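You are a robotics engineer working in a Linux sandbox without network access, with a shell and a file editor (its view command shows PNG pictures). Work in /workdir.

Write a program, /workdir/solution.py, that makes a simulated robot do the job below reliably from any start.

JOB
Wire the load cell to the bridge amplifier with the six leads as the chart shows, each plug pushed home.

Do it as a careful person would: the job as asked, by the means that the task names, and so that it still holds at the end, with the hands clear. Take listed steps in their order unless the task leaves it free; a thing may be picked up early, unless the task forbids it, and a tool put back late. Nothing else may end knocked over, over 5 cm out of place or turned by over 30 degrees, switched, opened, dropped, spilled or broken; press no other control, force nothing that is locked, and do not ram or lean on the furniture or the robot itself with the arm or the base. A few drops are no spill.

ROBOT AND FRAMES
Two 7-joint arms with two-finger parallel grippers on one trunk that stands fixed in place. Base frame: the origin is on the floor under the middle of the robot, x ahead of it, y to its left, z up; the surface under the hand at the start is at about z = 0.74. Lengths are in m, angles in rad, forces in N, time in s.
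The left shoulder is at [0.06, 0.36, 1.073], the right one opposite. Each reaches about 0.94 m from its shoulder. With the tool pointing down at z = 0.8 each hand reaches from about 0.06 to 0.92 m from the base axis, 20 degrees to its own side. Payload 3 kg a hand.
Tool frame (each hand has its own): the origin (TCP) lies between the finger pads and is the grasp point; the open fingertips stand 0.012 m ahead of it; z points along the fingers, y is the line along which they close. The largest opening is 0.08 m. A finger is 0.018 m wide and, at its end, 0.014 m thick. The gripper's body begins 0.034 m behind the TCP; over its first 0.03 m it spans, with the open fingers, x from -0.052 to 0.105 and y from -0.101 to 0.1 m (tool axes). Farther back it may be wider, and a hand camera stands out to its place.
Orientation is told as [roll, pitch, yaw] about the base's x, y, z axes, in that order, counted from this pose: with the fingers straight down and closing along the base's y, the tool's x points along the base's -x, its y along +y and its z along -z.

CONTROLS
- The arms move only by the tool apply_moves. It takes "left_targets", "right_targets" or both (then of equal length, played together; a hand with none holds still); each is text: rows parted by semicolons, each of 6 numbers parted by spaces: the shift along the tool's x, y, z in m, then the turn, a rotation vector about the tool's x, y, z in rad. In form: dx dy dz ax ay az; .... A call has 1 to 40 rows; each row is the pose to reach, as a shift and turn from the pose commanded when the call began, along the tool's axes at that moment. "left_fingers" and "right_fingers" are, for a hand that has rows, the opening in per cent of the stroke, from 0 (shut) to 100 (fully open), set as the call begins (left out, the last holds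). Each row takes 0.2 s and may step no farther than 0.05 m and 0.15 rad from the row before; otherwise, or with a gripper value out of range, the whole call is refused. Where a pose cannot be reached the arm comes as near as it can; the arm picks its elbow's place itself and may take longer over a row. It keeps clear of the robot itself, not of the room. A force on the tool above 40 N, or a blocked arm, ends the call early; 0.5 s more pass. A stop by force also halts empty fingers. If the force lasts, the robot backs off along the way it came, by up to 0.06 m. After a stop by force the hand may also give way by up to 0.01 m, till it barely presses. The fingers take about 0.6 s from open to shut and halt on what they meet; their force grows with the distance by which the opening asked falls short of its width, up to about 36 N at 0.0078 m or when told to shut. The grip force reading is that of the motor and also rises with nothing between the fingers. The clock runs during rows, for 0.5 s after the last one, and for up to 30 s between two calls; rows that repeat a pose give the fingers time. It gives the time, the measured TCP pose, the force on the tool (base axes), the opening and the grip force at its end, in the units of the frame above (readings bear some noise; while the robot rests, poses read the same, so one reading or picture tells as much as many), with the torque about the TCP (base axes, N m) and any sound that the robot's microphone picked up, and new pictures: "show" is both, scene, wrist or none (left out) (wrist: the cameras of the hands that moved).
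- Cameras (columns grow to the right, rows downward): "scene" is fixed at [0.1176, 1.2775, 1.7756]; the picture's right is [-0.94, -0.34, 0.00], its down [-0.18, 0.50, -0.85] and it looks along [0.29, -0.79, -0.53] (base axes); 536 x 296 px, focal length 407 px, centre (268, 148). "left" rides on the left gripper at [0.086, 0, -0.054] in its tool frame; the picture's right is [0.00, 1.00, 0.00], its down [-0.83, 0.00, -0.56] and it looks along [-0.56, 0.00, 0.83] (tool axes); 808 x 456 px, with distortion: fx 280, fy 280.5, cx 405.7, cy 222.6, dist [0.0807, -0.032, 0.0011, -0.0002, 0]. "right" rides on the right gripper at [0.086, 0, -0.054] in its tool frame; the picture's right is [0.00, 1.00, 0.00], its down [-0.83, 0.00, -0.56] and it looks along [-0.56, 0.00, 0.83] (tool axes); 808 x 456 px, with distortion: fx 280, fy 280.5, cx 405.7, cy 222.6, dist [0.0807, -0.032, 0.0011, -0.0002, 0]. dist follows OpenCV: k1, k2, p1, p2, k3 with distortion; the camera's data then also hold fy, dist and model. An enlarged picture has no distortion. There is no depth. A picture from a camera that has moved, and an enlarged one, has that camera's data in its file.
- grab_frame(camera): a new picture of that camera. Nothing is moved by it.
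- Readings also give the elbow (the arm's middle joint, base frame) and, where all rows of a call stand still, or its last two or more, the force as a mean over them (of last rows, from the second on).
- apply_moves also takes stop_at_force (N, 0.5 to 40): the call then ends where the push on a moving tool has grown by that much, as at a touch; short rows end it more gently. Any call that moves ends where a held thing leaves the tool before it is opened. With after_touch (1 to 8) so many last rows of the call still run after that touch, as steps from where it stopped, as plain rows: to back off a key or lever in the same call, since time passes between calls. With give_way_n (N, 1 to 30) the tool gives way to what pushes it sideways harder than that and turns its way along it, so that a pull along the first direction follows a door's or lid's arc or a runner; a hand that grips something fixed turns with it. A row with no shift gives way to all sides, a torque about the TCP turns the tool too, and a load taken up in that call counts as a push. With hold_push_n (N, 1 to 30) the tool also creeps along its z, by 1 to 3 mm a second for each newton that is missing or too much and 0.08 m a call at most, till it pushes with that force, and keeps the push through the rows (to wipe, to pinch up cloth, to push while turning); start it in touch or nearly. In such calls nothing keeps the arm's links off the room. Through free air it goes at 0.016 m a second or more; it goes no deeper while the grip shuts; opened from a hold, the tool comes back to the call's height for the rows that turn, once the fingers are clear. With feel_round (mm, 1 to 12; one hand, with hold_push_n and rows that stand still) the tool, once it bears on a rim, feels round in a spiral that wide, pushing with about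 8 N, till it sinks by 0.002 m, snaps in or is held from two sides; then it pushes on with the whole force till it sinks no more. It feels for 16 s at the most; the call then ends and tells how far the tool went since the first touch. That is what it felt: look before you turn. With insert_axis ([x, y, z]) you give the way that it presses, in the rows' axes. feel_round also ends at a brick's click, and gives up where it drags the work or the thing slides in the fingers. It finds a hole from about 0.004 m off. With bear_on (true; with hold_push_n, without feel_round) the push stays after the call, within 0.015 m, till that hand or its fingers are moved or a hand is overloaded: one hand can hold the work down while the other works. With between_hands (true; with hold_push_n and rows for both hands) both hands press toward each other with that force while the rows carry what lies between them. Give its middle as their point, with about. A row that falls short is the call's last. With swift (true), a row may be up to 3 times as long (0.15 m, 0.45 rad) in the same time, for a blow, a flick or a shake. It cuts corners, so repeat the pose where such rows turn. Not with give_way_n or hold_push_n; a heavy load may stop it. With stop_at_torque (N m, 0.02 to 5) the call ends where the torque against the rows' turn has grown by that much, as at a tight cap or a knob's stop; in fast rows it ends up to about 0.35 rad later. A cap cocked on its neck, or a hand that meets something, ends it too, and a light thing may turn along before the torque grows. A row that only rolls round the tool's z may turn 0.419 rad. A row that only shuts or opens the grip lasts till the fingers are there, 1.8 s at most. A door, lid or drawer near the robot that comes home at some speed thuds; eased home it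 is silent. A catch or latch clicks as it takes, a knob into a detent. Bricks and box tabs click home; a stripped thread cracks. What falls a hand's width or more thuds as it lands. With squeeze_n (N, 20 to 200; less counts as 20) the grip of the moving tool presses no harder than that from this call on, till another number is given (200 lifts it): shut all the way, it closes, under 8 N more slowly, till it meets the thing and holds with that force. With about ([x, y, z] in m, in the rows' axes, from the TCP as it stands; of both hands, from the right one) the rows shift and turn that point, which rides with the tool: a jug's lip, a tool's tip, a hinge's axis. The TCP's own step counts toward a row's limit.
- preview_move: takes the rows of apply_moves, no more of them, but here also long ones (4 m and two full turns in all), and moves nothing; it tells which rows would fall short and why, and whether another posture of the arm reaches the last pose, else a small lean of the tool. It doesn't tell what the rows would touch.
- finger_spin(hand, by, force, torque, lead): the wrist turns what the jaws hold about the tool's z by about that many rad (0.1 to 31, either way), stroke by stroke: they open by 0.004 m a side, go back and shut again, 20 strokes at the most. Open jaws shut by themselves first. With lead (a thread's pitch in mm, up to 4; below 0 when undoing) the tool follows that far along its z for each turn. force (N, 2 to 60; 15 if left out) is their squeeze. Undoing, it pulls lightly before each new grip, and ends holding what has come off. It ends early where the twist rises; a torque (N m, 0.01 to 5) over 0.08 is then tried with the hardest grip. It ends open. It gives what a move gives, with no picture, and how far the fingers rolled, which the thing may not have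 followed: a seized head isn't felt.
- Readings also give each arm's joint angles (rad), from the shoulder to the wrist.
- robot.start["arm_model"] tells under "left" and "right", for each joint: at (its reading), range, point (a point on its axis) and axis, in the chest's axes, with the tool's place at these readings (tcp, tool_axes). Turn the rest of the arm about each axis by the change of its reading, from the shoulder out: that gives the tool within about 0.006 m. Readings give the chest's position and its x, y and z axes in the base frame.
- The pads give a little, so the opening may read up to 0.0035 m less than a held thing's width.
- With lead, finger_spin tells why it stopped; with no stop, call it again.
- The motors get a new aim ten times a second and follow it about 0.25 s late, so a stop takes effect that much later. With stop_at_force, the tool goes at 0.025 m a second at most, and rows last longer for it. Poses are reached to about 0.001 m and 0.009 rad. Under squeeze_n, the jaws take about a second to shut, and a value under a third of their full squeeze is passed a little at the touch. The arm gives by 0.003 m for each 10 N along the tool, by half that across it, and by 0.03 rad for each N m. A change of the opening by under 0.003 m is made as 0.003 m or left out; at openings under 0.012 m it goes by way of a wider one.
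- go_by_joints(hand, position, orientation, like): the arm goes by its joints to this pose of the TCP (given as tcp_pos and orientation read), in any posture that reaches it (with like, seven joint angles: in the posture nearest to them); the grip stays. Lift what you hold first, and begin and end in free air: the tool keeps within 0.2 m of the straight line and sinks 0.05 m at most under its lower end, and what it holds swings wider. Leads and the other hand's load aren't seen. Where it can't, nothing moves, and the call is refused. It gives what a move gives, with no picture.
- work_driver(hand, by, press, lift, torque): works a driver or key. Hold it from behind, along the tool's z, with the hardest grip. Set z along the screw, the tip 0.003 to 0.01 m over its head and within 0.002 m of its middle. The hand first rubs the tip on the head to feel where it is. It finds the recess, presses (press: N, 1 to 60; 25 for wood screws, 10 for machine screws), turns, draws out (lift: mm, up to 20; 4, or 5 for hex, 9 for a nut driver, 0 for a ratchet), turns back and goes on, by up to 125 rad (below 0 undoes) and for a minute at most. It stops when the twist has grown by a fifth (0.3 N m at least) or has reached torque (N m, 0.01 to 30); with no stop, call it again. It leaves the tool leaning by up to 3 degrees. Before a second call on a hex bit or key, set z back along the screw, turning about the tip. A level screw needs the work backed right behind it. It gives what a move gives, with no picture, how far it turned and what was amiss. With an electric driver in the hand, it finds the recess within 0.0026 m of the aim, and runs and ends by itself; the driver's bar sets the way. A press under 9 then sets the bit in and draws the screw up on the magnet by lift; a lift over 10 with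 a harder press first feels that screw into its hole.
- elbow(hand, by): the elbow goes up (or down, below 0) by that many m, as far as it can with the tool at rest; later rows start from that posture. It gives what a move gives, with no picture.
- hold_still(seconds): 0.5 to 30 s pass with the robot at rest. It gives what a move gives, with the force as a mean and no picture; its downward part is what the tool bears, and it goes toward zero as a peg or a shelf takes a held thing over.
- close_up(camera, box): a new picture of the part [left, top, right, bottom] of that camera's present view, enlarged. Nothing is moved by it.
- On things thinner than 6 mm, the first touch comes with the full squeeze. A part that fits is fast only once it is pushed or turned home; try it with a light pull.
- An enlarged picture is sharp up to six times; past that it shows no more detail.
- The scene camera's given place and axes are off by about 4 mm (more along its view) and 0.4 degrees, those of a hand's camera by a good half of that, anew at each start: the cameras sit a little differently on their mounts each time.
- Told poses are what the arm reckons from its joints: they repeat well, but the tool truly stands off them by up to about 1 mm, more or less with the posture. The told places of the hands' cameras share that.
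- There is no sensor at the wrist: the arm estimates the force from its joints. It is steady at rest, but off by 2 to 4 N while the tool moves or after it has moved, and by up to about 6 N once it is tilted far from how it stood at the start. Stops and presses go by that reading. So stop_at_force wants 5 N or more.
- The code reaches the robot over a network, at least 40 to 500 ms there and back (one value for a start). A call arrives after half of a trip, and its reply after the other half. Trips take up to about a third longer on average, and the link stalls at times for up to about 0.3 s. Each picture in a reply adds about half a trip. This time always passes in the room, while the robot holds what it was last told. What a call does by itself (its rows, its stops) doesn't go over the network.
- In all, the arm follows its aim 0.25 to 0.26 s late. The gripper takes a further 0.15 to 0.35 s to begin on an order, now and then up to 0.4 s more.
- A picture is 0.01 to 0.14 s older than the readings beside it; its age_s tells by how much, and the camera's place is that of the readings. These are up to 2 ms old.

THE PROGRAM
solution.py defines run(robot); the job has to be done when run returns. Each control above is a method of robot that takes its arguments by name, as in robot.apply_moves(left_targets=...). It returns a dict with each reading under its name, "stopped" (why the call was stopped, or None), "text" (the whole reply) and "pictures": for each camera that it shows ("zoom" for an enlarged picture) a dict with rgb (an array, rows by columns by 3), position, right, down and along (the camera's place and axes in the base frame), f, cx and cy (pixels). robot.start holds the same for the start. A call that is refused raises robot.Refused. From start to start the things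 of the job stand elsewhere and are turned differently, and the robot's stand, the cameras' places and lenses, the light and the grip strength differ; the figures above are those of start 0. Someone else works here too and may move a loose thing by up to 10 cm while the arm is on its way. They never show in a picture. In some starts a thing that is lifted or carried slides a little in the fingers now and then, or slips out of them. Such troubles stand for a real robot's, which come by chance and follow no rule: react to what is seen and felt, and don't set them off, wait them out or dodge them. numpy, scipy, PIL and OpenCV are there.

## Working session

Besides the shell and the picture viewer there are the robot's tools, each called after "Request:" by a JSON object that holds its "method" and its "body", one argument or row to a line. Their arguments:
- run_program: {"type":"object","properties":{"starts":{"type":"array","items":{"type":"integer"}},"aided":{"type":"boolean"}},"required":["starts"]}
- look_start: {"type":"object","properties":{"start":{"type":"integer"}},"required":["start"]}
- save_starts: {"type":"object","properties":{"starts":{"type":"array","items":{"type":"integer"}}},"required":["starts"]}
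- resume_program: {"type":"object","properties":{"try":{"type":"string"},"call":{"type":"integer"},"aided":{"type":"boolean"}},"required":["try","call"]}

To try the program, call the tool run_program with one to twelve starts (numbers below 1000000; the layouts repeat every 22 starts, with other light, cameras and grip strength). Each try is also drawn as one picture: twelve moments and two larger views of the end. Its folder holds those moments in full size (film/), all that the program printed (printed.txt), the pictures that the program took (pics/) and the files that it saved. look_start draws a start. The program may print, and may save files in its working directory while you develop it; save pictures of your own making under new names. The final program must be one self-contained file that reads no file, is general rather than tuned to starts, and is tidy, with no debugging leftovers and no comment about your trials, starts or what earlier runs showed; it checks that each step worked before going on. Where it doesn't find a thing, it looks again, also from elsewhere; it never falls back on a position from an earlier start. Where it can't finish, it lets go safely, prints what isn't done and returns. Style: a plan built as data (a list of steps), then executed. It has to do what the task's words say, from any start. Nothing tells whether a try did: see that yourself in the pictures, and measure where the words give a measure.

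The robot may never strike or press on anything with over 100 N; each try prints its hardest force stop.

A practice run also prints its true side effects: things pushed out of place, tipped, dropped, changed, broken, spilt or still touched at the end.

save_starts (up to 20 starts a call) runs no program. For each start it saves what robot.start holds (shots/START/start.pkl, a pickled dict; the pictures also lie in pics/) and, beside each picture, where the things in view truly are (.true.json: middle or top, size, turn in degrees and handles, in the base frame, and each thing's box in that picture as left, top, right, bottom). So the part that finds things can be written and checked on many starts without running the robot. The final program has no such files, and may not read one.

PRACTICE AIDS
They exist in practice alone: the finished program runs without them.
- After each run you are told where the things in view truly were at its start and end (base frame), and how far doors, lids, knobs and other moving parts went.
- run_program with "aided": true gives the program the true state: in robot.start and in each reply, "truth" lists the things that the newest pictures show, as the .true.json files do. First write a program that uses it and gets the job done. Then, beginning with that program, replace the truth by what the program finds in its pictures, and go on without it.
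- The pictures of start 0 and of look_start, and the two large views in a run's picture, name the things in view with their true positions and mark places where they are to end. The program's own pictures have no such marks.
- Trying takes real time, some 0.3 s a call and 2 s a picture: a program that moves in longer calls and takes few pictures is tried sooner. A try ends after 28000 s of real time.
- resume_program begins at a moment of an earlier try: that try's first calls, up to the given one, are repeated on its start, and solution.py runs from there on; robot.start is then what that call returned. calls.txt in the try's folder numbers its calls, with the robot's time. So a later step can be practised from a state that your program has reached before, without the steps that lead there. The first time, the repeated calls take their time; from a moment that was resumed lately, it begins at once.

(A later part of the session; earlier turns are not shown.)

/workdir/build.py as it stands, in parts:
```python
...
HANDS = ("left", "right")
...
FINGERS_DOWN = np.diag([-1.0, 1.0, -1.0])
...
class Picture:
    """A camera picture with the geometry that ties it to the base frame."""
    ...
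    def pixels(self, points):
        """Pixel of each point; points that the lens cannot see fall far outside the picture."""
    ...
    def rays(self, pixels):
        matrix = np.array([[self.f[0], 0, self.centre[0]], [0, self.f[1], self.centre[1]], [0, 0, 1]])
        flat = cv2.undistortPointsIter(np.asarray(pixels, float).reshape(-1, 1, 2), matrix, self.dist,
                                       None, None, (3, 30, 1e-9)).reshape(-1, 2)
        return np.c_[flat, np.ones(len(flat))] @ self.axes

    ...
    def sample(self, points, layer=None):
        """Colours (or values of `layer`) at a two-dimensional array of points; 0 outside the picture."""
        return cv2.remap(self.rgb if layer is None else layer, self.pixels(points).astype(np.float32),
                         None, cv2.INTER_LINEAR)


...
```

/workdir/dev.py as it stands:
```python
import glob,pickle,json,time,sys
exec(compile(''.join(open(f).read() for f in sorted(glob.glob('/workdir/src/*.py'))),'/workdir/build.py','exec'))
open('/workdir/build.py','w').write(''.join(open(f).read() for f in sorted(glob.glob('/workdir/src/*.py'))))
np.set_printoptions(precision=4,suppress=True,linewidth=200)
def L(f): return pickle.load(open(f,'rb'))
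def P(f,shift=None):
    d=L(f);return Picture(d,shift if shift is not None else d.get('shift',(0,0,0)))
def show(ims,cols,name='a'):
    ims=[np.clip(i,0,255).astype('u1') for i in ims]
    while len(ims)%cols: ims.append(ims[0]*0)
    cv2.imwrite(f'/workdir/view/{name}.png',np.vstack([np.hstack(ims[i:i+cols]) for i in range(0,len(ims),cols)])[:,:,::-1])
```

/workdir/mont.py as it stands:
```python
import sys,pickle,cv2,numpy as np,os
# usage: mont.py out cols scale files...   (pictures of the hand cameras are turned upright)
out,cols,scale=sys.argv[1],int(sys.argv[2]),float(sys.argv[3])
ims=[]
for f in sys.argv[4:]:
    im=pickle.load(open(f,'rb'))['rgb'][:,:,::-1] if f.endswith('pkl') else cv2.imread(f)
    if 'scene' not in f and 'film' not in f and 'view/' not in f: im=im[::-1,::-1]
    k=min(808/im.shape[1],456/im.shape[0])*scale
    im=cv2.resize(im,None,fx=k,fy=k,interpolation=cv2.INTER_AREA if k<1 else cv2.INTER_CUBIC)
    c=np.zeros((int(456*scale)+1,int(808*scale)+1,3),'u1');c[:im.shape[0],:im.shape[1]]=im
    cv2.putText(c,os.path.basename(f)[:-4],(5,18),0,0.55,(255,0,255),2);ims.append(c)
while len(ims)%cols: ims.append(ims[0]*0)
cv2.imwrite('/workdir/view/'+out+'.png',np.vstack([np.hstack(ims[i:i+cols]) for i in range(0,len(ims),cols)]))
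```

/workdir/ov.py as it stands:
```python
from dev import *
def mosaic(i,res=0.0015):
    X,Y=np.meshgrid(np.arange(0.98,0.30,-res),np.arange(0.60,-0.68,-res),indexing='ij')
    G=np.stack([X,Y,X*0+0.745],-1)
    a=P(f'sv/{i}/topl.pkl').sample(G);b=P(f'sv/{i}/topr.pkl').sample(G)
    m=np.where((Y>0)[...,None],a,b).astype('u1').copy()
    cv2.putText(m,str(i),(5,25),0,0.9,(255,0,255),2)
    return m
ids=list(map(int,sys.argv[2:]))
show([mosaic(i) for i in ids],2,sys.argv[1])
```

View /workdir/view/a.png

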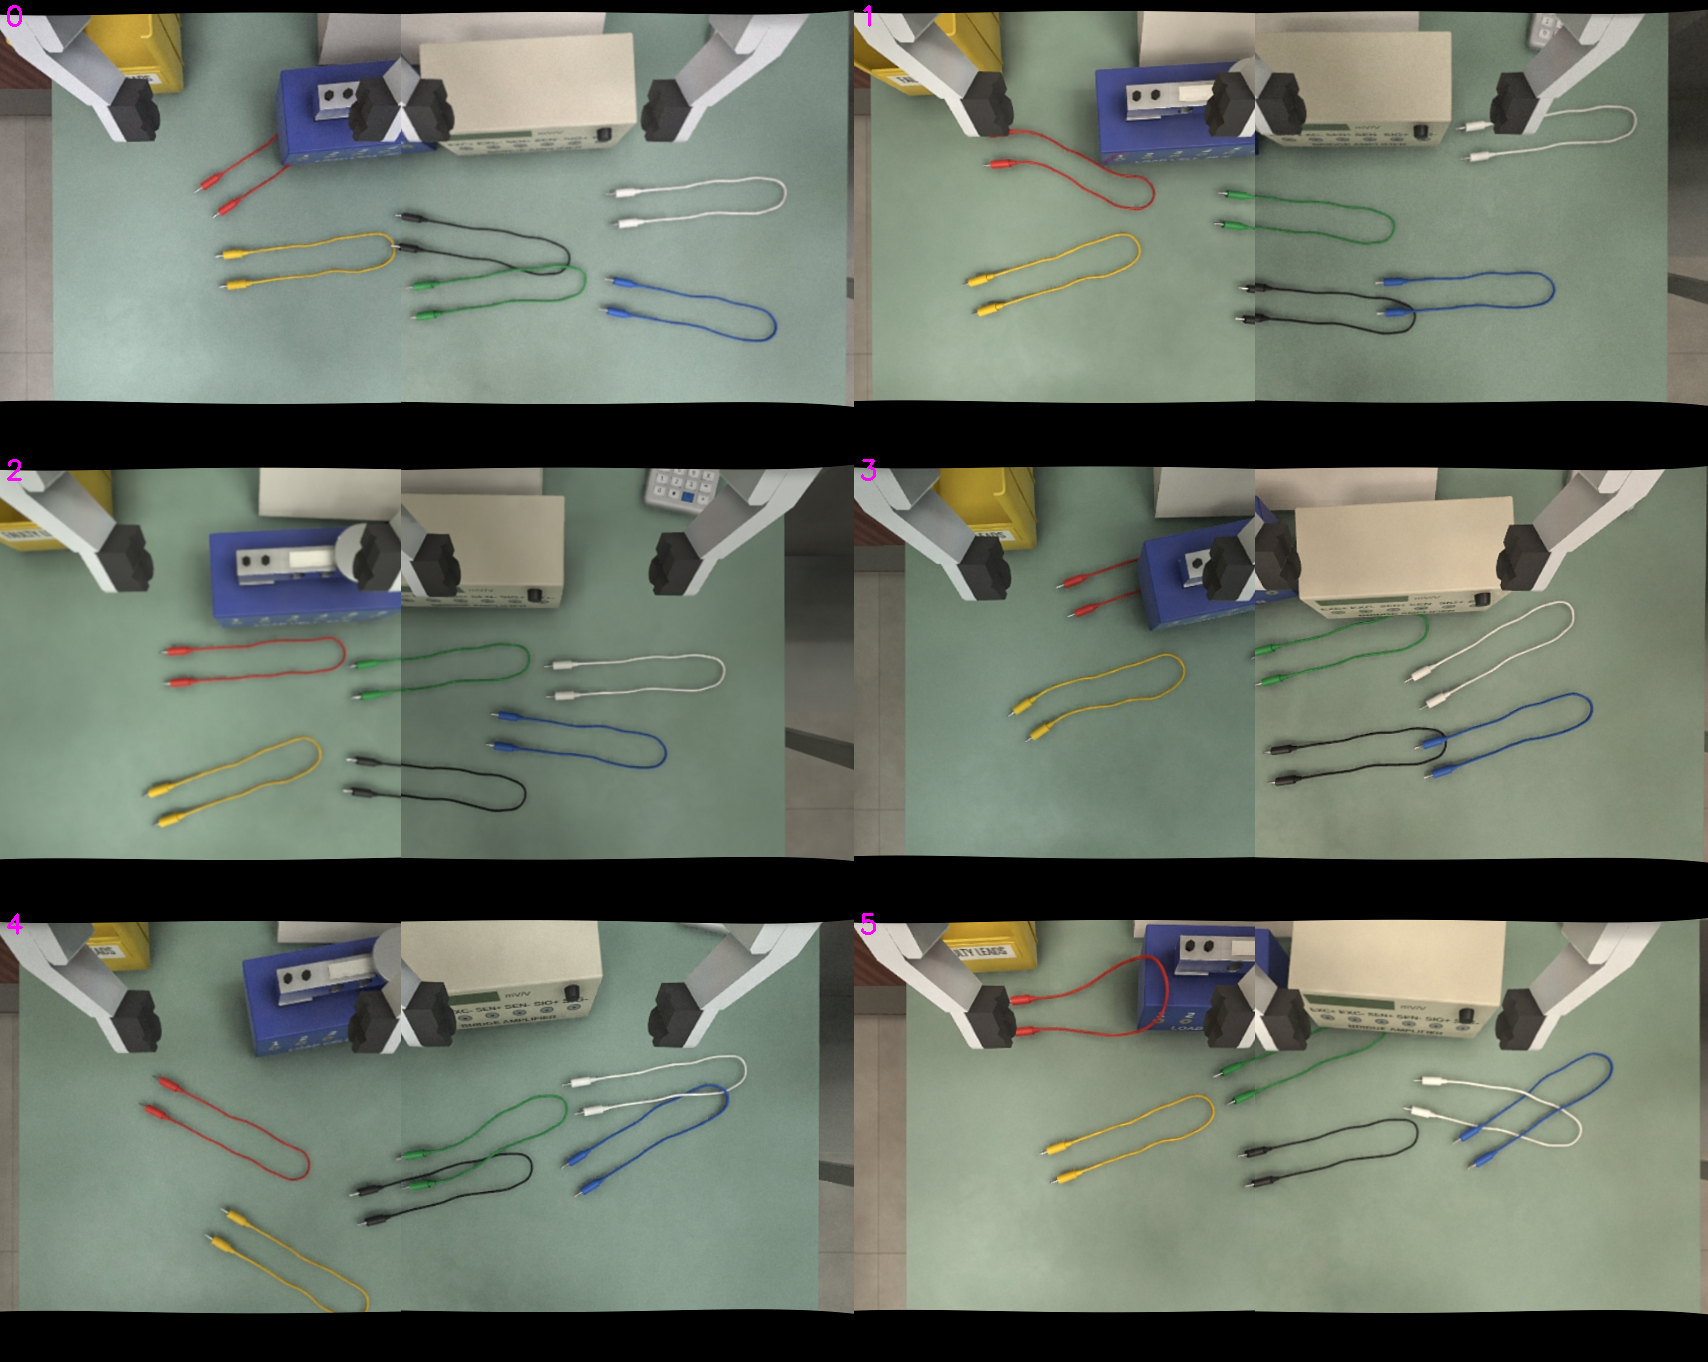

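View /workdir/view/b.png

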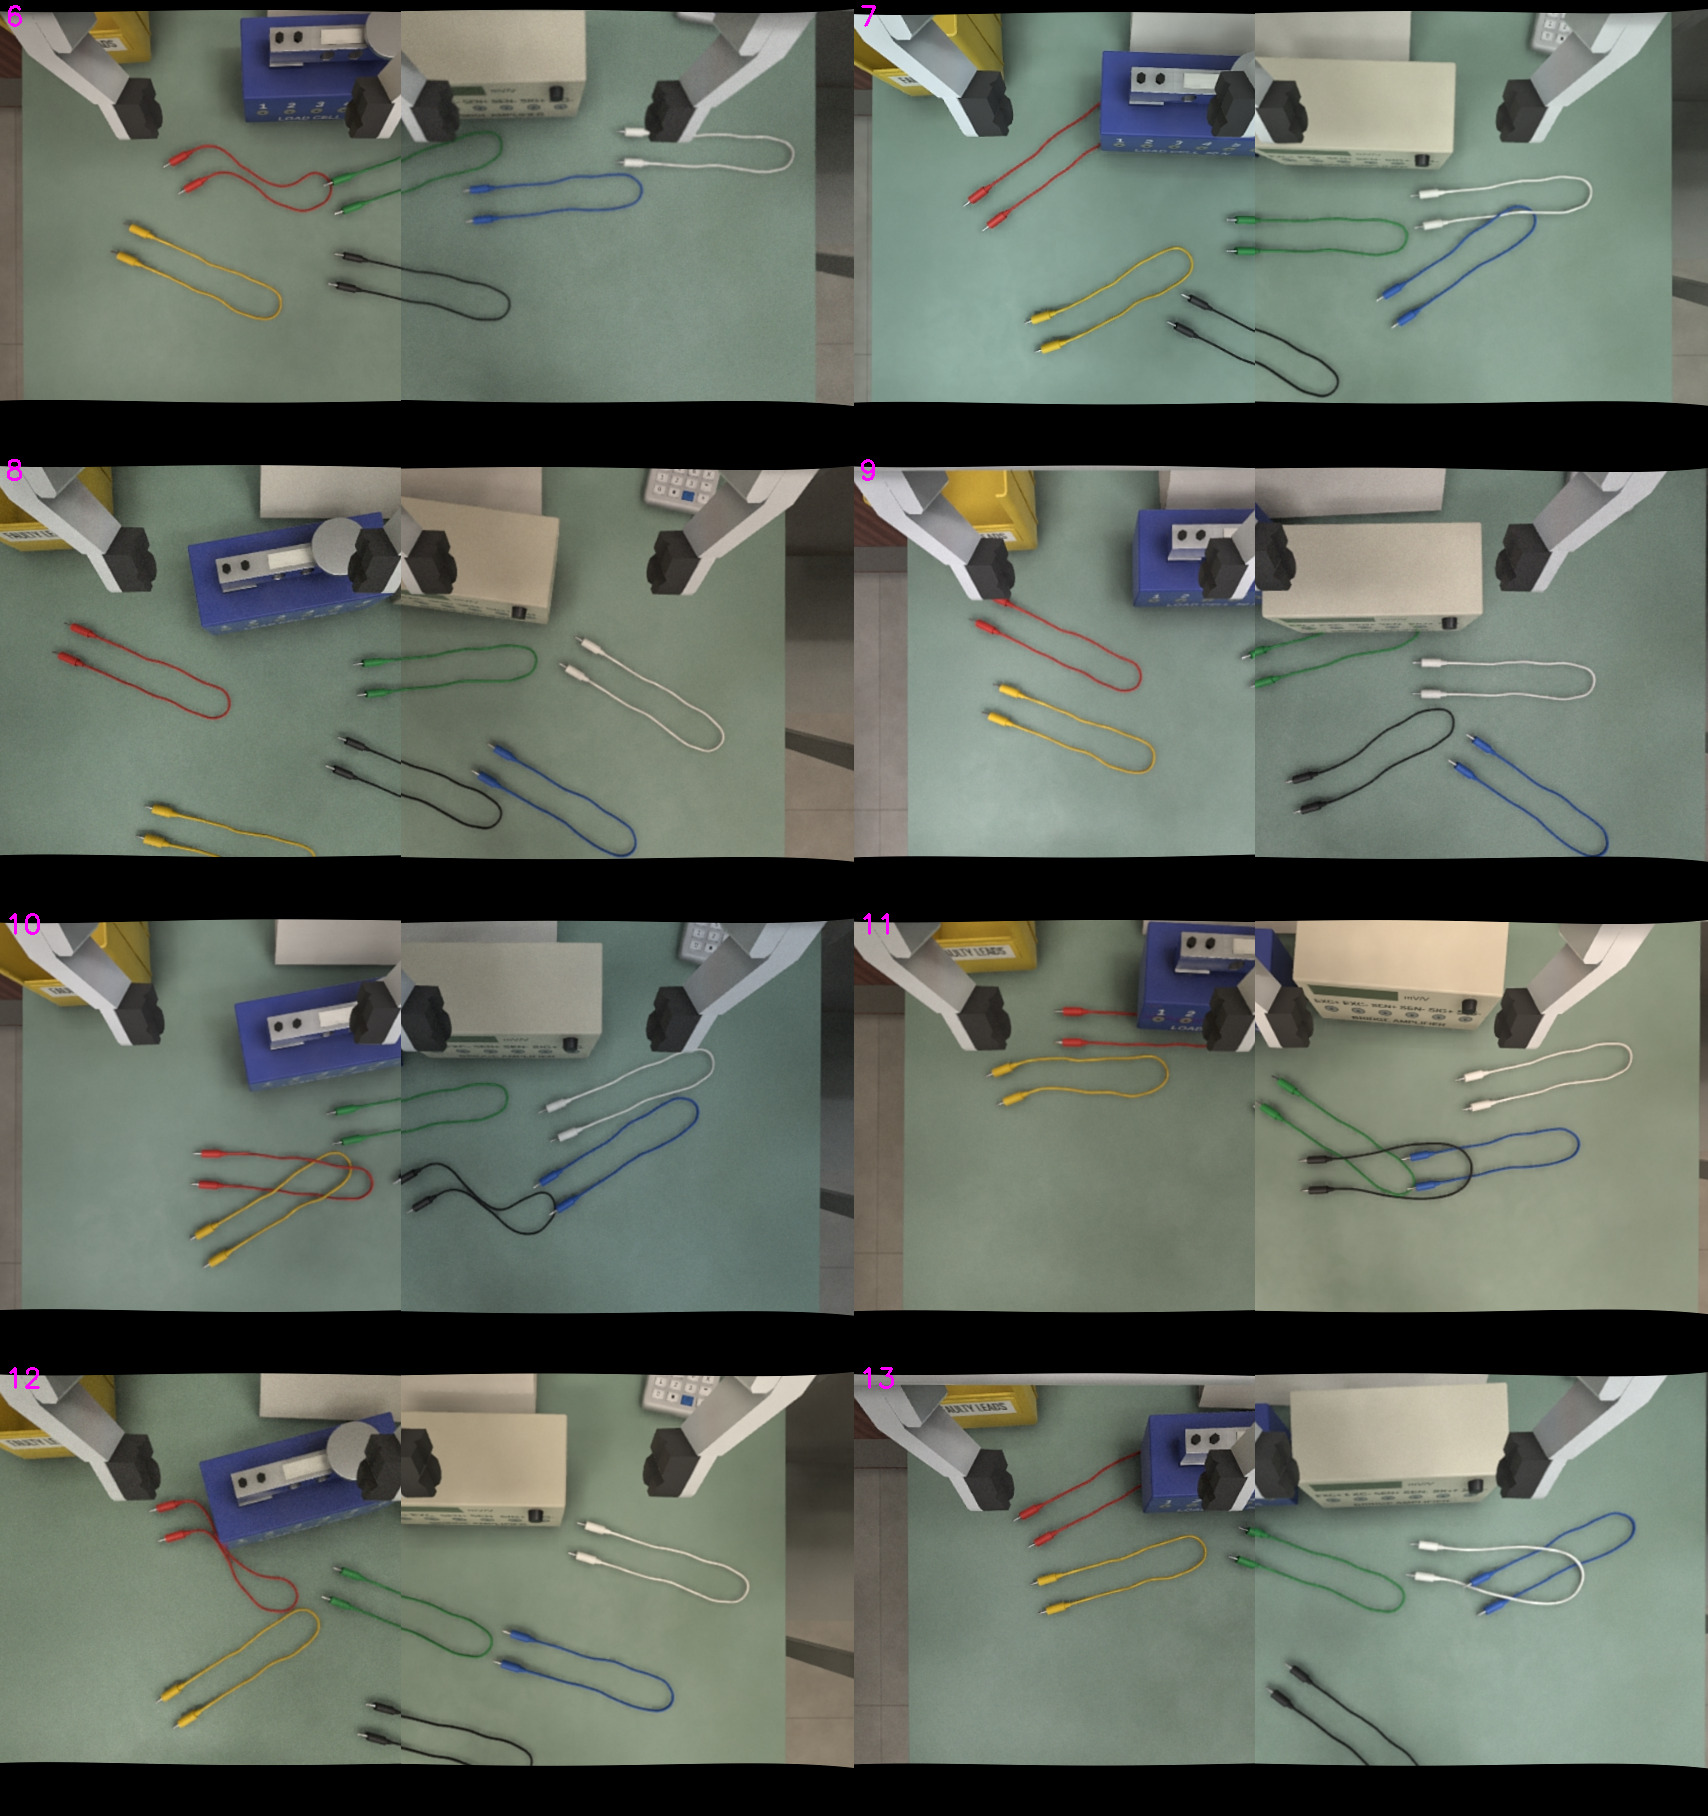

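View /workdir/view/c.png

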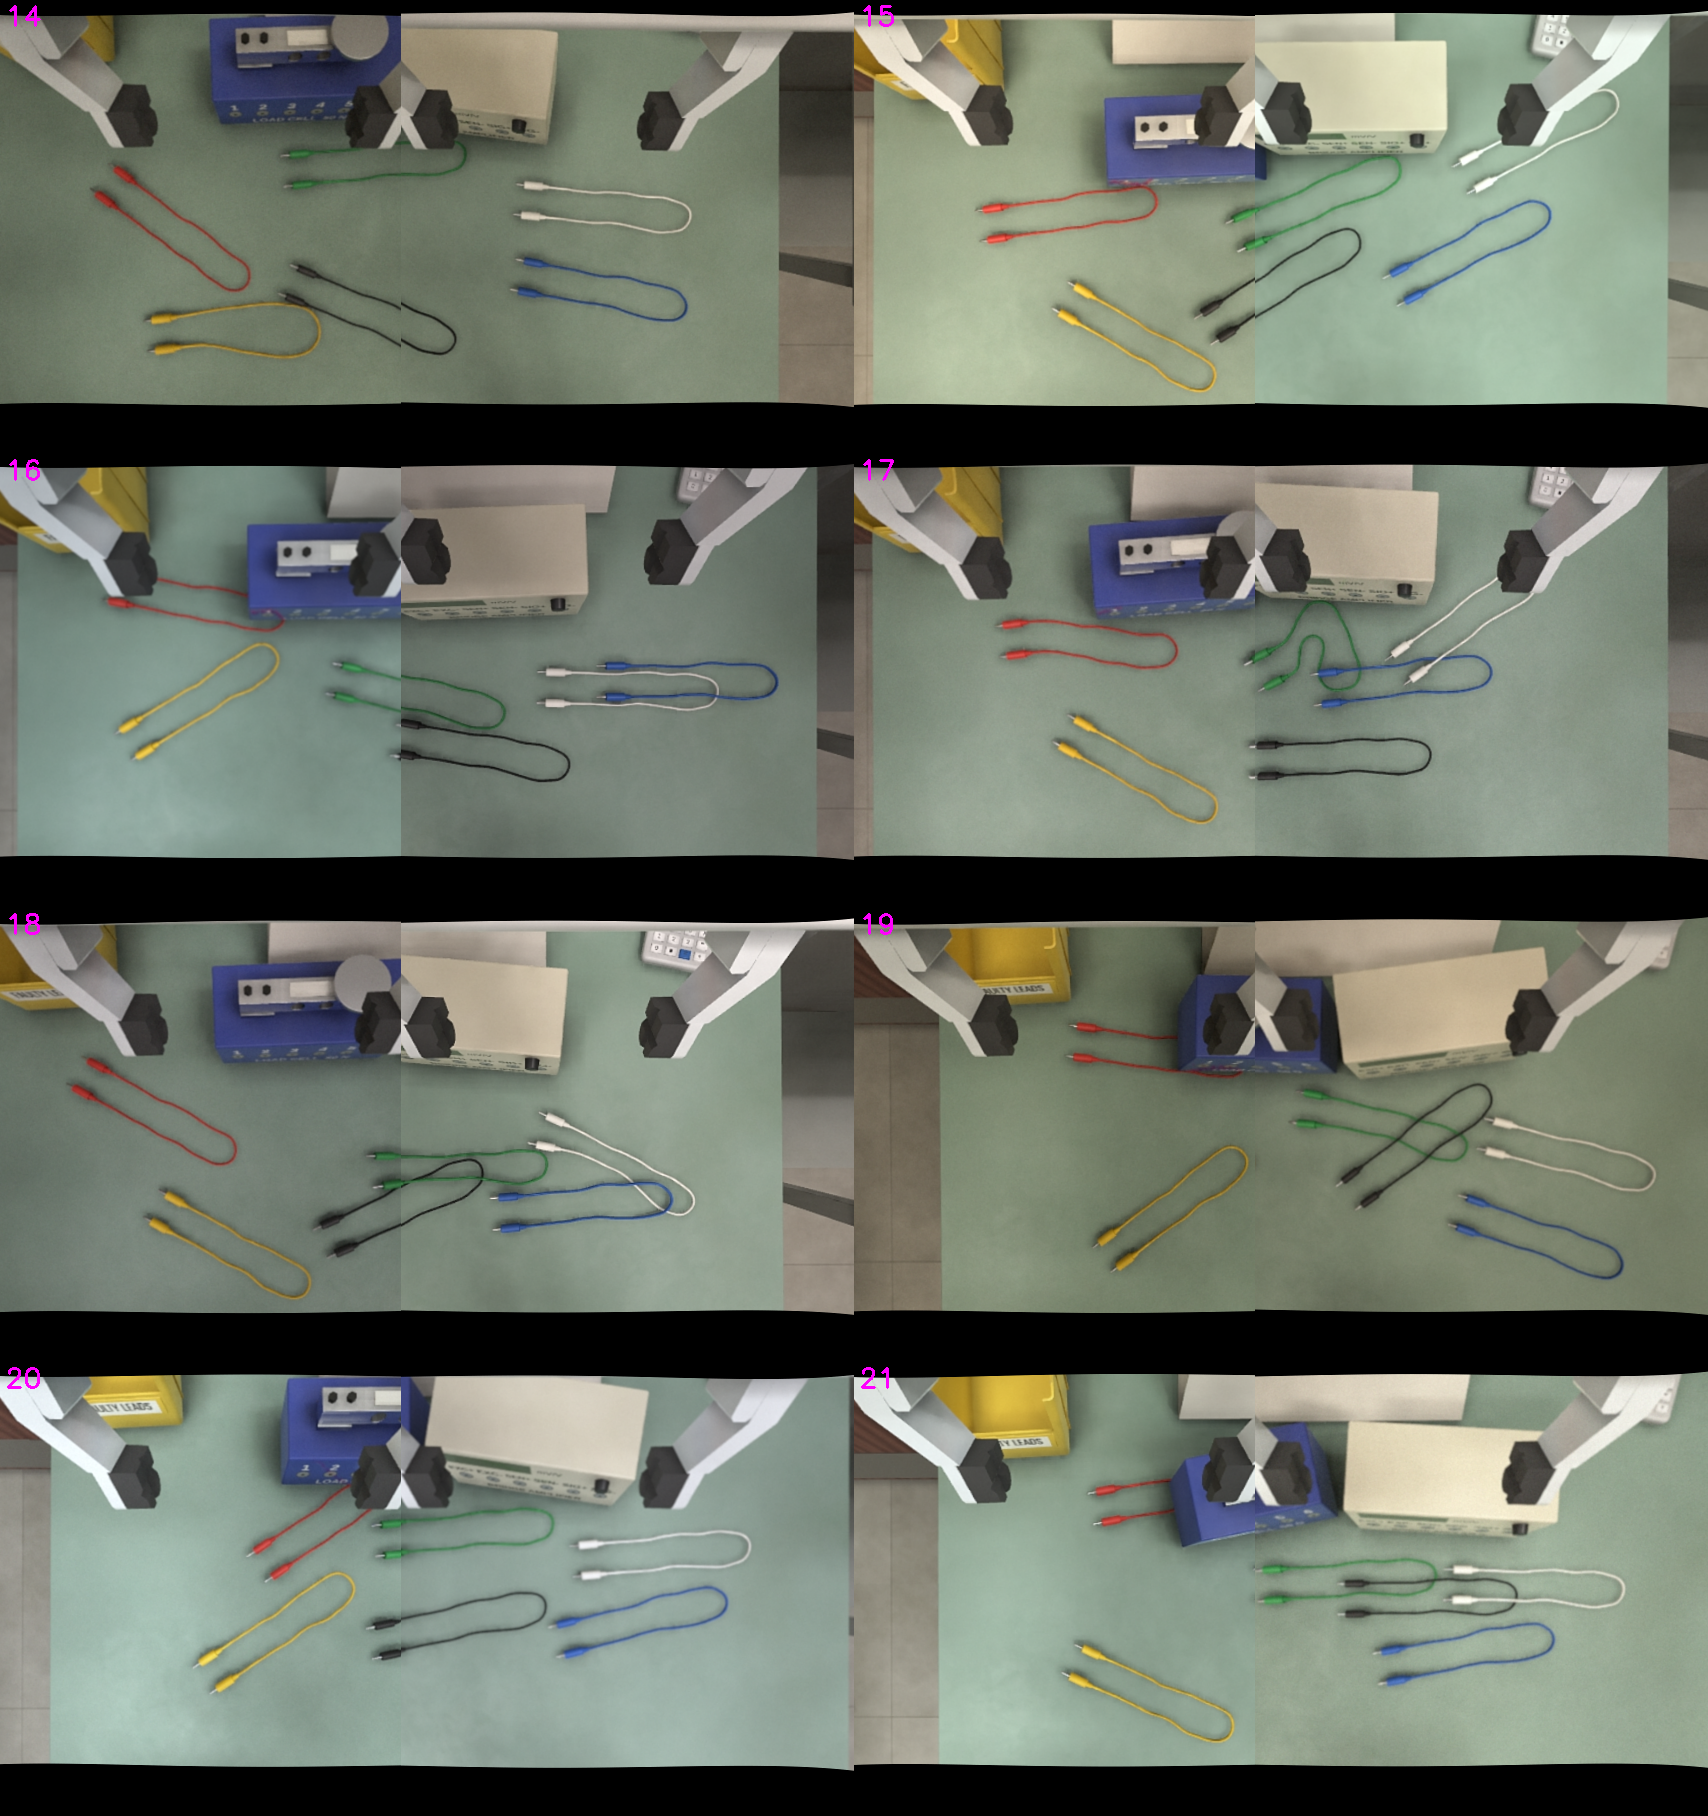

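```bash
cd /workdir && python -c "
from dev import *
s=L('shots/0/start.pkl')
print([k for k in s]);
for h in ('left',):
  for k,v in s['arm_model'][h].items(): print(k,np.round(v,4).tolist())
print(s['arm_model']['right']['range'],s['arm_model']['right']['point'][:2])
print({k:(v if k!='rgb' else v.shape) for k,v in s['pictures']['left'].items()})
"; ls runs/004_start2 runs/005_start2 runs/003_start2; cat runs/005_start2/printed.txt | cut -c1-220 | head -40
```

```text
['stopped', 'text', 'time', 'left_tcp_pos', 'left_orientation', 'left_wrist_force', 'left_wrist_torque', 'left_grip_width', 'left_grasp_force', 'left_joint angles', 'left_elbow', 'right_tcp_pos', 'right_orientation', 'right_wrist_force', 'right_wrist_torque', 'right_grip_width', 'right_grasp_force', 'right_joint angles', 'right_elbow', 'chest position', 'chest axes', 'pictures', 'arm_model']
at [0.1504, -0.0148, 0.0651, 2.1164, 0.0014, 1.0395, 0.2145]
range [[-2.8623, 2.8623], [-1.7279, 1.7279], [-2.8623, 2.8623], [0.1047, 3.0369], [-2.8623, 2.8623], [-0.576, 3.1241], [-3.6477, 2.0769]]
point [[0.06, 0.36, 0.0], [0.06, 0.36, 0.0], [0.0554, 0.3607, 0.316], [0.136, 0.3431, 0.3172], [0.5003, 0.2635, 0.1939], [0.5003, 0.2635, 0.1939], [0.5863, 0.2447, 0.087]]
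axis [[0.0, 0.0, -1.0], [0.1498, 0.9887, 0.0], [0.0146, -0.0022, -0.9999], [0.2137, 0.9769, 0.001], [-0.8426, 0.1838, 0.5062], [0.213, 0.977, -0.0002], [-0.0004, 0.0003, 1.0]]
runs/003_start2:
a_amp.pkl
a_ampz.pkl
a_cell.pkl
a_cellz.pkl
a_scene.pkl
a_side.pkl
a_sidez.pkl
calls.txt
film
film.png
pics
printed.txt
solution.py

runs/004_start2:
b0.pkl
b1.pkl
b2.pkl
b3.pkl
b3l.pkl
b4.pkl
b4l.pkl
b4lz.pkl
b4z.pkl
calls.txt
film
film.png
pics
printed.txt
solution.py

runs/005_start2:
c0lz.pkl
c0z.pkl
c1l.pkl
c1lz.pkl
c1z.pkl
c2.pkl
c2l.pkl
c2lz.pkl
calls.txt
film
film.png
pics
printed.txt
solution.py
t 19.8 left [0.6136, -0.04, 0.8432] [-0.003, -0.526, -1.162] F [2.1, 0.5, -1.2] w 0.08 0.0 q [0.253, 0.66, 0.407, 1.967, 0.459, 0.138, -1.079] None
t 19.8 right [0.7073, -0.2101, 0.7899] [-0.002, -0.438, -0.017] F [-0.3, 1.1, -1.7] w 0.0105 28.8 q [0.731, 0.799, -0.408, 1.936, 0.902, 0.098, -0.37] None
t 21.1 right [0.71, -0.2099, 0.7908] [-0.002, -0.438, -0.017] F [0.4, 0.6, -4.4] w 0.0105 28.9 q [0.735, 0.803, -0.415, 1.927, 0.897, 0.106, -0.365] None
[]
    [('white plug', [0.722, -0.21, 0.781], 97.0, 90), ('white plug', [0.666, -0.237, 0.746], -178.0, 90)]
t 22.2 right [0.7125, -0.2108, 0.7898] [0.002, -0.429, -0.019] F [-0.5, 1.3, -2.3] w 0.0105 29.0 q [0.73, 0.808, -0.419, 1.916, 0.892, 0.12, -0.361] None
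[]
    [('white plug', [0.724, -0.21, 0.78], 114.0, 89), ('white plug', [0.666, -0.237, 0.746], -178.0, 90)]
t 23.3 right [0.7134, -0.2097, 0.7909] [-0.003, -0.438, -0.018] F [-1.7, -0.1, -1.8] w 0.0105 28.8 q [0.735, 0.81, -0.421, 1.913, 0.89, 0.113, -0.358] None
[]
    [('white plug', [0.726, -0.21, 0.781], 95.0, 90), ('white plug', [0.666, -0.237, 0.746], -178.0, 90)]
t 24.4 right [0.7158, -0.2096, 0.7901] [0.007, -0.44, -0.022] F [-2.6, 0.7, -1.6] w 0.0105 29.5 q [0.719, 0.812, -0.407, 1.906, 0.897, 0.112, -0.367] None
[]
    [('white plug', [0.728, -0.21, 0.78], 94.0, 90), ('white plug', [0.666, -0.237, 0.746], -178.0, 90)]
t 25.4 right [0.7179, -0.2098, 0.7905] [-0.002, -0.433, -0.005] F [-4.4, 1.2, -3.3] w 0.0105 28.8 q [0.696, 0.806, -0.391, 1.906, 0.826, 0.112, -0.326] None
[]
    [('white plug', [0.73, -0.21, 0.781], 136.0, 89), ('white plug', [0.666, -0.237, 0.746], -178.0, 90)]
t 26.6 right [0.7203, -0.2093, 0.7903] [-0.005, -0.437, -0.017] F [-3.6, 1.1, -4.5] w 0.0105 28.7 q [0.71, 0.817, -0.408, 1.897, 0.822, 0.117, -0.302] None
[]
    [('white plug', [0.732, -0.21, 0.78], 140.0, 89), ('white plug', [0.666, -0.237, 0.746], -178.0, 90)]
t 27.6 right [0.7215, -0.2096, 0.7905] [0.004, -0.437, -0.017] F [-5.1, 1.4, -4.2] w 0.0105 28.9 q [0.693, 0.813, -0.393, 1.894, 0.827, 0.115, -0.318] None
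[]
    [('white plug', [0.733, -0.21, 0.78], 126.0, 89), ('white plug', [0.666, -0.237, 0.746], -178.0, 90)]
t 28.7 right [0.7229, -0.2097, 0.7903] [0.005, -0.434, -0.018] F [-8.7, 2.7, -3.5] w 0.0105 28.7 q [0.684, 0.813, -0.387, 1.888, 0.81, 0.117, -0.304] None
[]
    [('white plug', [0.735, -0.21, 0.78], 129.0, 89), ('white plug', [0.666, -0.237, 0.746], -178.0, 90)]
t 29.8 right [0.7259, -0.2094, 0.7902] [0.004, -0.436, -0.018] F [-9.1, 4.0, -3.7] w 0.0105 28.6 q [0.688, 0.822, -0.393, 1.878, 0.806, 0.122, -0.297] None
[]
    [('white plug', [0.738, -0.21, 0.78], 129.0, 89), ('white plug', [0.666, -0.237, 0.746], -178.0, 90)]
t 30.9 right [0.7278, -0.2094, 0.7903] [-0.007, -0.434, -0.014] F [-9.5, 3.4, -3.4] w 0.0105 29.0 q [0.677, 0.82, -0.387, 1.88, 0.738, 0.117, -0.241] None
['heard: snap']
    [('white plug', [0.74, -0.21, 0.78], 155.0, 89), ('white plug', [0.666, -0.237, 0.746], -178.0, 90)]
t 31.9 right [0.7282, -0.2097, 0.7904] [0.0, -0.437, -0.018] F [-14.2, 4.4, -3.6] w 0.0105 28.8 q [0.663, 0.819, -0.372, 1.878, 0.744, 0.11, -0.251] None
[]
    [('white plug', [0.74, -0.21, 0.78], 154.0, 89), ('white plug', [0.666, -0.237, 0.746], -178.0, 90)]
t 33.0 right [0.7321, -0.211, 0.7909] [0.0, -0.438, -0.019] F [-16.2, 1.8, -3.7] w 0.0105 29.0 q [0.663, 0.826, -0.38, 1.866, 0.738, 0.122, -0.244] None
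[]
    [('white plug', [0.743, -0.211, 0.78], -141.0, 89), ('white plug', [0.666, -0.237, 0.746], -178.0, 90)]
t 34.1 right [0.7331, -0.2113, 0.791] [0.0, -0.429, -0.023] F [-17.9, 0.1, -2.7] w 0.0105 28.9 q [0.668, 0.829, -0.389, 1.857, 0.733, 0.138, -0.234] None
[]Traceback (most recent call last):
  File "<string>", line 6, in <module>
    for k,v in s['arm_model'][h].items(): print(k,np.round(v,4).tolist())
                                                  ~~~~~~~~^^^^^
    return _wrapfunc(a, 'round', decimals=decimals, out=out)
    return _wrapit(obj, method, *args, **kwds)
    result = getattr(arr, method)(*args, **kwds)
numpy._core._exceptions._UFuncOutputCastingError: Cannot cast ufunc 'multiply' output from dtype('float64') to dtype('bool') with casting rule 'same_kind'
```

```bash
cd /workdir && python -c "
from dev import *
s=L('shots/0/start.pkl')
for k,v in s['arm_model']['left'].items():
    if k not in ('at','range','point','axis'): print(k,v)
print([k for k in s['arm_model']])
print(s['arm_model']['right']['range'])
print({k:(v if k!='rgb' else v.shape) for k,v in s['pictures']['left'].items()})
print(np.array([L(f'shots/{i}/start.pkl')['chest position'] for i in range(40)]).std(0))
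a=np.array([np.r_[L(f'shots/{i}/start.pkl')['left_tcp_pos'],L(f'shots/{i}/start.pkl')['right_tcp_pos']] for i in range(40)]);print(a.min(0),a.max(0))
"; python mont.py a 3 0.7 runs/004_start2/b{0,1,2,3,3l,4,4z,4l,4lz}.pkl
```

```text
slides [False, False, False, False, False, False, False]
tcp [0.5864, 0.2447, -0.013]
tool_axes [[-1.0, 0.0002, -0.0004], [0.0002, 1.0, -0.0003], [0.0004, -0.0003, -1.0]]
['left', 'right']
[[-2.86234, 2.86234], [-1.72788, 1.72788], [-2.86234, 2.86234], [0.10472, 3.03687], [-2.86234, 2.86234], [-0.57596, 3.12414], [-3.64774, 2.07694]]
{'position': array([0.5009, 0.2449, 1.1145]), 'right': array([ 0.0003,  1.    , -0.0013]), 'down': array([0.8269, 0.0006, 0.5625]), 'along': array([ 0.5625, -0.0012, -0.8269]), 'f': 280.0, 'cx': 405.7, 'cy': 222.6, 'fy': 280.5, 'dist': array([ 0.0807, -0.032 ,  0.0011, -0.0002,  0.    ]), 'model': 'radial', 'age_s': 0.045, 'rgb': (456, 808, 3)}
[0.0001 0.0001 0.0001]
[ 0.4469  0.1127  1.0277  0.4948 -0.3296  1.0287] [ 0.6645  0.3764  1.1304  0.6546 -0.131   1.1367]
```

View /workdir/view/a.png

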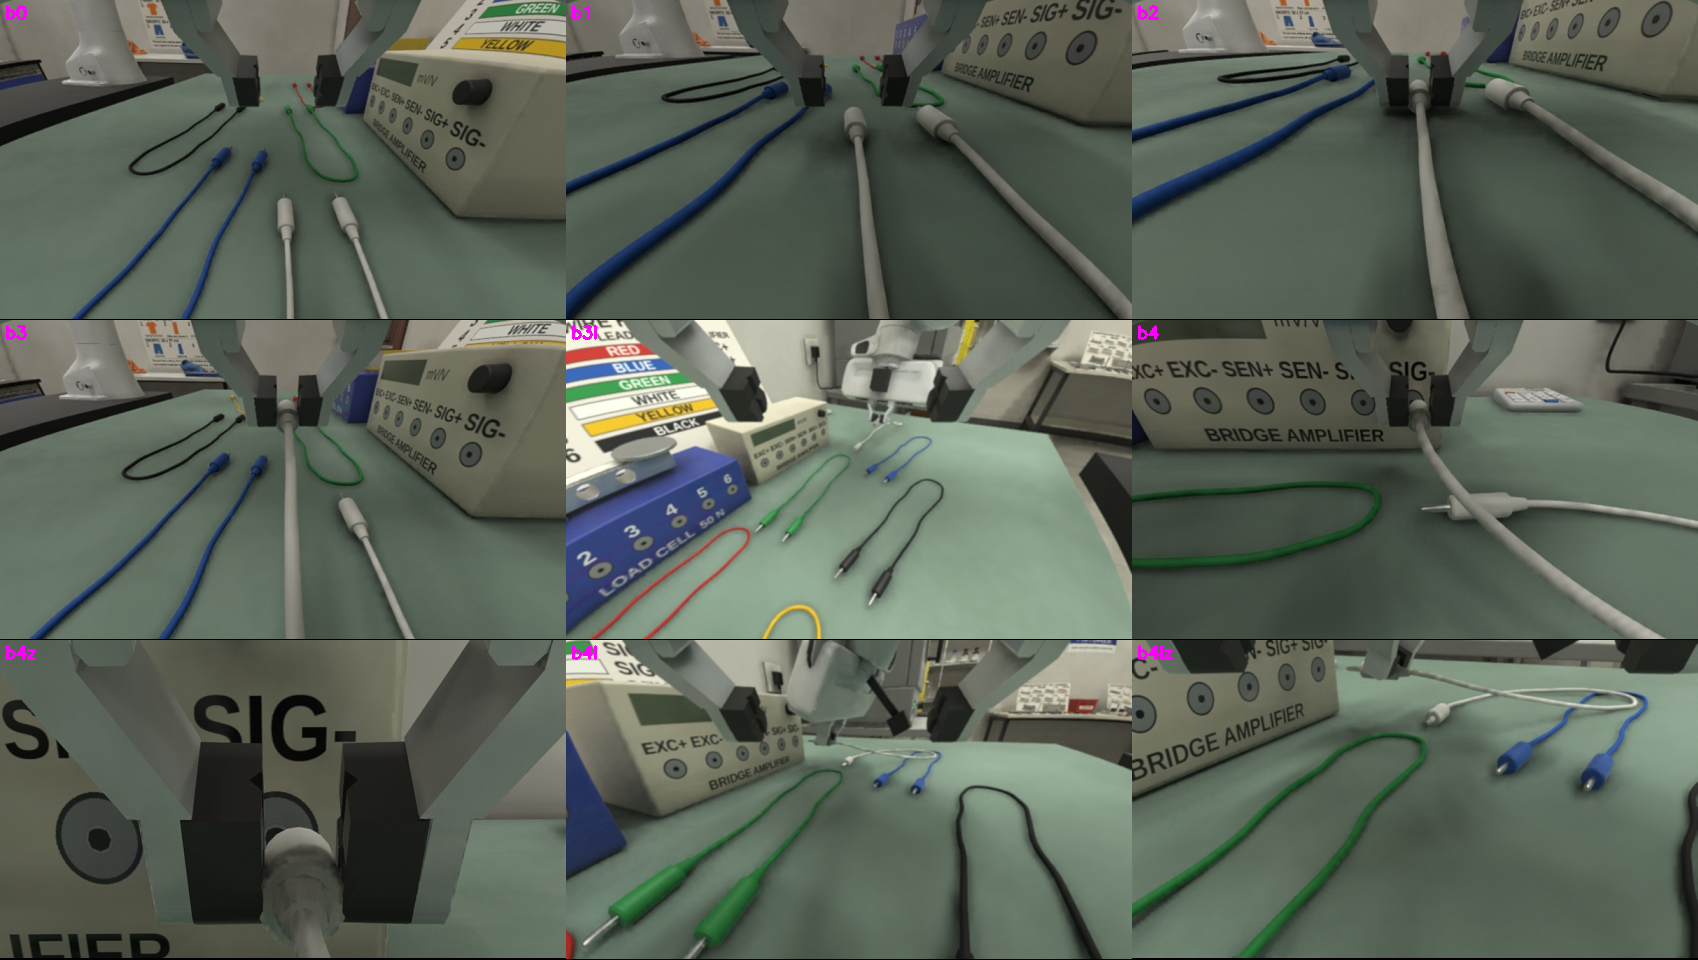

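```bash
cd /workdir && cat > /tmp/p.py <<'E'
import sys;sys.path.insert(0,'/workdir')
from dev import *
def tool(d,h):
    s=d['state'];return np.array(s[h+'_tcp_pos']),Rotation.from_euler('xyz',s[h+'_orientation']).as_matrix()@FINGERS_DOWN
ims=[]
for i in (0,2,7,14):
  for f,h in (('topl','left'),('frontr','right')):
    d=L(f'sv/{i}/{f}.pkl');p,R=tool(d,h);pic=Picture(d)
    print(i,h,R.T@(pic.position-p),(pic.axes@R).ravel(),d['state'][h+'_grip_width'],pic.f,pic.centre)
    Z,Y=np.meshgrid(np.arange(-0.03,0.02,0.0002),np.r_[np.arange(0.07,0.03,-0.0002),np.arange(-0.03,-0.07,-0.0002)],indexing='ij')
    G=np.stack([Z*0+0.009,Y,Z],-1)@R.T+p
    ims.append(pic.sample(G))
show(ims,4)
E
python /tmp/p.py
```

```text
0 left [ 0.0852  0.0002 -0.0541] [-0.0008  1.     -0.0005 -0.8287 -0.0008 -0.5597 -0.5597 -0.      0.8287] 0.08 [280.  280.5] [405.7 222.6]
0 right [ 0.0859  0.0002 -0.055 ] [-0.      1.      0.0007 -0.8274  0.0003 -0.5617 -0.5617 -0.0007  0.8274] 0.08 [280.  280.5] [405.7 222.6]
2 left [ 0.0857  0.0001 -0.0544] [ 0.0005  1.     -0.0007 -0.8285 -0.     -0.5599 -0.5599  0.0009  0.8285] 0.08 [280.  280.5] [405.7 222.6]
2 right [ 0.0861  0.0003 -0.055 ] [ 0.0023  1.     -0.0004 -0.8276  0.0017 -0.5613 -0.5613  0.0017  0.8276] 0.08 [280.  280.5] [405.7 222.6]
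7 left [ 0.0861 -0.0003 -0.0548] [ 0.0008  1.     -0.0003 -0.8269  0.0005 -0.5624 -0.5624  0.0007  0.8269] 0.0799 [280.  280.5] [405.7 222.6]
7 right [ 0.0848  0.0002 -0.0546] [ 0.0006  1.     -0.0011 -0.8278  0.     -0.5612 -0.5611  0.0012  0.8277] 0.0799 [280.  280.5] [405.7 222.6]
14 left [ 0.0859  0.0003 -0.0545] [ 0.0001  1.     -0.0008 -0.8264 -0.0004 -0.5631 -0.5631  0.0007  0.8264] 0.0802 [280.  280.5] [405.7 222.6]
14 right [ 0.0854 -0.0008 -0.0545] [-0.0012  1.      0.0009 -0.8275 -0.0004 -0.5614 -0.5614 -0.0014  0.8275] 0.0802 [280.  280.5] [405.7 222.6]
```

View /workdir/view/a.png

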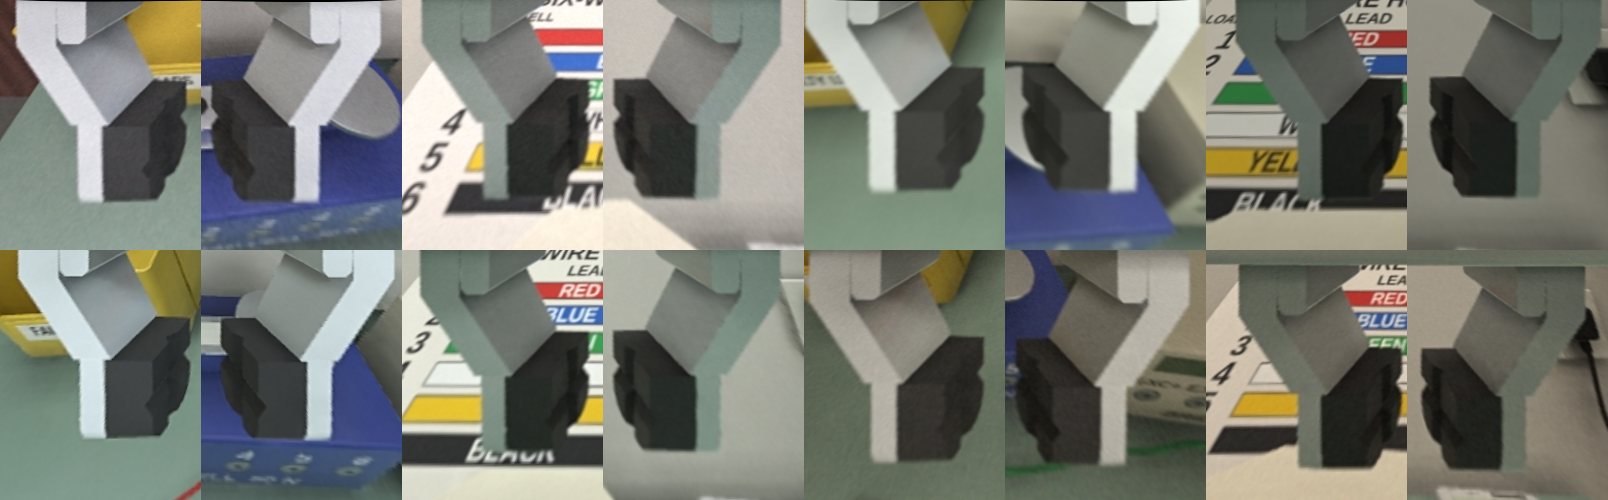

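```bash
cd /workdir && cat > /tmp/p.py <<'E'
from dev import *
A=[]
for i in range(40):
  s=L(f'shots/{i}/start.pkl')
  for h in HANDS:
    p=np.array(s[h+'_tcp_pos']);R=Rotation.from_euler('xyz',s[h+'_orientation']).as_matrix()@FINGERS_DOWN
    pic=Picture(s['pictures'][h]);A.append(np.r_[R.T@(pic.position-p),(pic.axes@R)[2],pic.f,pic.centre,pic.dist[:2]])
print(np.mean(A,0).round(5).tolist(),np.std(A,0))
AX=np.array([[0,1,0],[-0.8273,0,-0.5618],[-0.5618,0,0.8273]])
MOUNT=np.mean(A,0)[:3]
def corner(pic,side,w):
    R=pic.axes.T@AX;p=pic.position-R@MOUNT
    c=np.array([0.009,side*(w/2+0.0097),-0.005])
    t=np.linspace(0.001,0.013,20)[:,None]
    inner=np.array([0,-side*0.001,0])
    edge=np.r_[c+t*[0,0,1],c+inner-t*[1,0,0]]
    px=pic.pixels(p+edge@R.T);out=pic.pixels(p+(edge+[0,side*0.0007,0])@R.T)-px
    g=np.log(cv2.GaussianBlur(pic.rgb.mean(-1),(0,0),0.7)+10)
    o=np.arange(-24,24.01,0.25);S=np.stack(np.meshgrid(o,o),-1).reshape(-1,1,2)
    sc=np.concatenate([np.minimum(cv2.remap(g,(px+out+s).astype('f4'),None,1)-cv2.remap(g,(px-out+s).astype('f4'),None,1),1.5).reshape(len(s),2,-1).mean(-1).clip(0).prod(-1)**.5 for s in np.array_split(S,2)])
    wgt=np.maximum(sc-0.85*sc.max(),0)
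    sh=(S[:,0]*wgt[:,None]).sum(0)/wgt.sum()
    ray=pic.rays(pic.pixels(p+R@c)+sh)[0]@R
    return MOUNT+ray*(0.009-MOUNT[0])/ray[0],sc.max(),np.sqrt((((S[:,0]-sh)**2).sum(1)*wgt).sum()/wgt.sum())
B=[]
for i in range(40):
  s=L(f'shots/{i}/start.pkl')
  for h in HANDS:
    pic=Picture(s['pictures'][h]);t=time.time()
    a,b=corner(pic,1,0.08),corner(pic,-1,0.08)
    B.append(np.r_[a[0][1:],b[0][1:],a[1:],b[1:]])
    if i<3:
      print(i,h,B[-1],time.time()-t)
      for f in ('top','front'):
        pic=P(f'sv/{i}/{f}{h[0]}.pkl');a,b=corner(pic,1,0.08),corner(pic,-1,0.08);print('     ',np.r_[a[0][1:],b[0][1:],a[1:],b[1:]])
print(np.mean(B,0),np.std(B,0),np.min(B,0),np.max(B,0),sep='\n')
E
python /tmp/p.py
```

```text
[0.08566, 1e-05, -0.05473, -0.56244, 0.00023, 0.82684, 280.0, 280.5, 405.7, 222.6, 0.0807, -0.032] [0.0005 0.0005 0.0002 0.0008 0.001  0.0006 0.     0.     0.     0.     0.     0.    ]
0 left [ 0.0496 -0.0054 -0.049  -0.0054  0.9996  1.0056  0.9783  1.0223] 0.11117982864379883
      [ 0.0496 -0.0054 -0.049  -0.0054  1.0285  1.0084  1.0754  1.0236]
      [ 0.0496 -0.0053 -0.049  -0.0054  1.0198  0.9875  1.0118  1.0257]
0 right [ 0.0487 -0.0052 -0.0485 -0.0051  0.935   1.0268  0.9602  1.033 ] 0.09826231002807617
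      [ 0.0488 -0.0052 -0.0485 -0.0051  1.0174  1.0118  0.9766  1.037 ]
      [ 0.0487 -0.0053 -0.0485 -0.005   0.924   1.0389  0.9129  1.0243]
1 left [ 0.0488 -0.0072 -0.0495 -0.0071  0.9917  1.0044  0.9808  1.0095] 0.09774041175842285
      [ 0.0488 -0.0073 -0.0495 -0.0071  1.1058  1.0121  1.0559  0.9944]
      [ 0.0489 -0.0072 -0.0495 -0.0071  1.0134  1.0017  1.0085  1.0211]
1 right [ 0.0482 -0.0075 -0.0452 -0.0076  0.9671  1.0164  0.9773  1.0682] 0.09699606895446777
      [ 0.0482 -0.0075 -0.0453 -0.0076  1.0926  0.995   1.0124  1.0289]
      [ 0.0482 -0.0075 -0.0453 -0.0075  0.9746  1.0121  0.9591  1.0347]
2 left [ 0.0513 -0.0083 -0.0509 -0.0082  0.9004  0.9863  0.8275  0.9869] 0.10417962074279785
      [ 0.0513 -0.0083 -0.0509 -0.0082  0.9685  0.989   0.9052  0.9857]
      [ 0.0514 -0.0082 -0.0509 -0.0082  0.8883  0.994   0.8777  0.9947]
2 right [ 0.0463 -0.0053 -0.0518 -0.0057  0.9899  1.0537  0.9361  0.9675] 0.10250043869018555
      [ 0.0463 -0.0053 -0.0518 -0.0057  1.0979  1.0482  0.9893  0.9609]
      [ 0.0463 -0.0053 -0.0518 -0.0056  0.9956  1.0507  0.9314  0.9585]
[ 0.0493 -0.0056 -0.0493 -0.0056  0.9752  1.0026  0.9497  1.0134]
[0.0018 0.002  0.0015 0.002  0.0491 0.0315 0.0505 0.0264]
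[ 0.0447 -0.0099 -0.0531 -0.0097  0.8382  0.9291  0.8275  0.9528]
[ 0.0536 -0.0013 -0.0452 -0.0011  1.1015  1.06    1.0634  1.0682]
```

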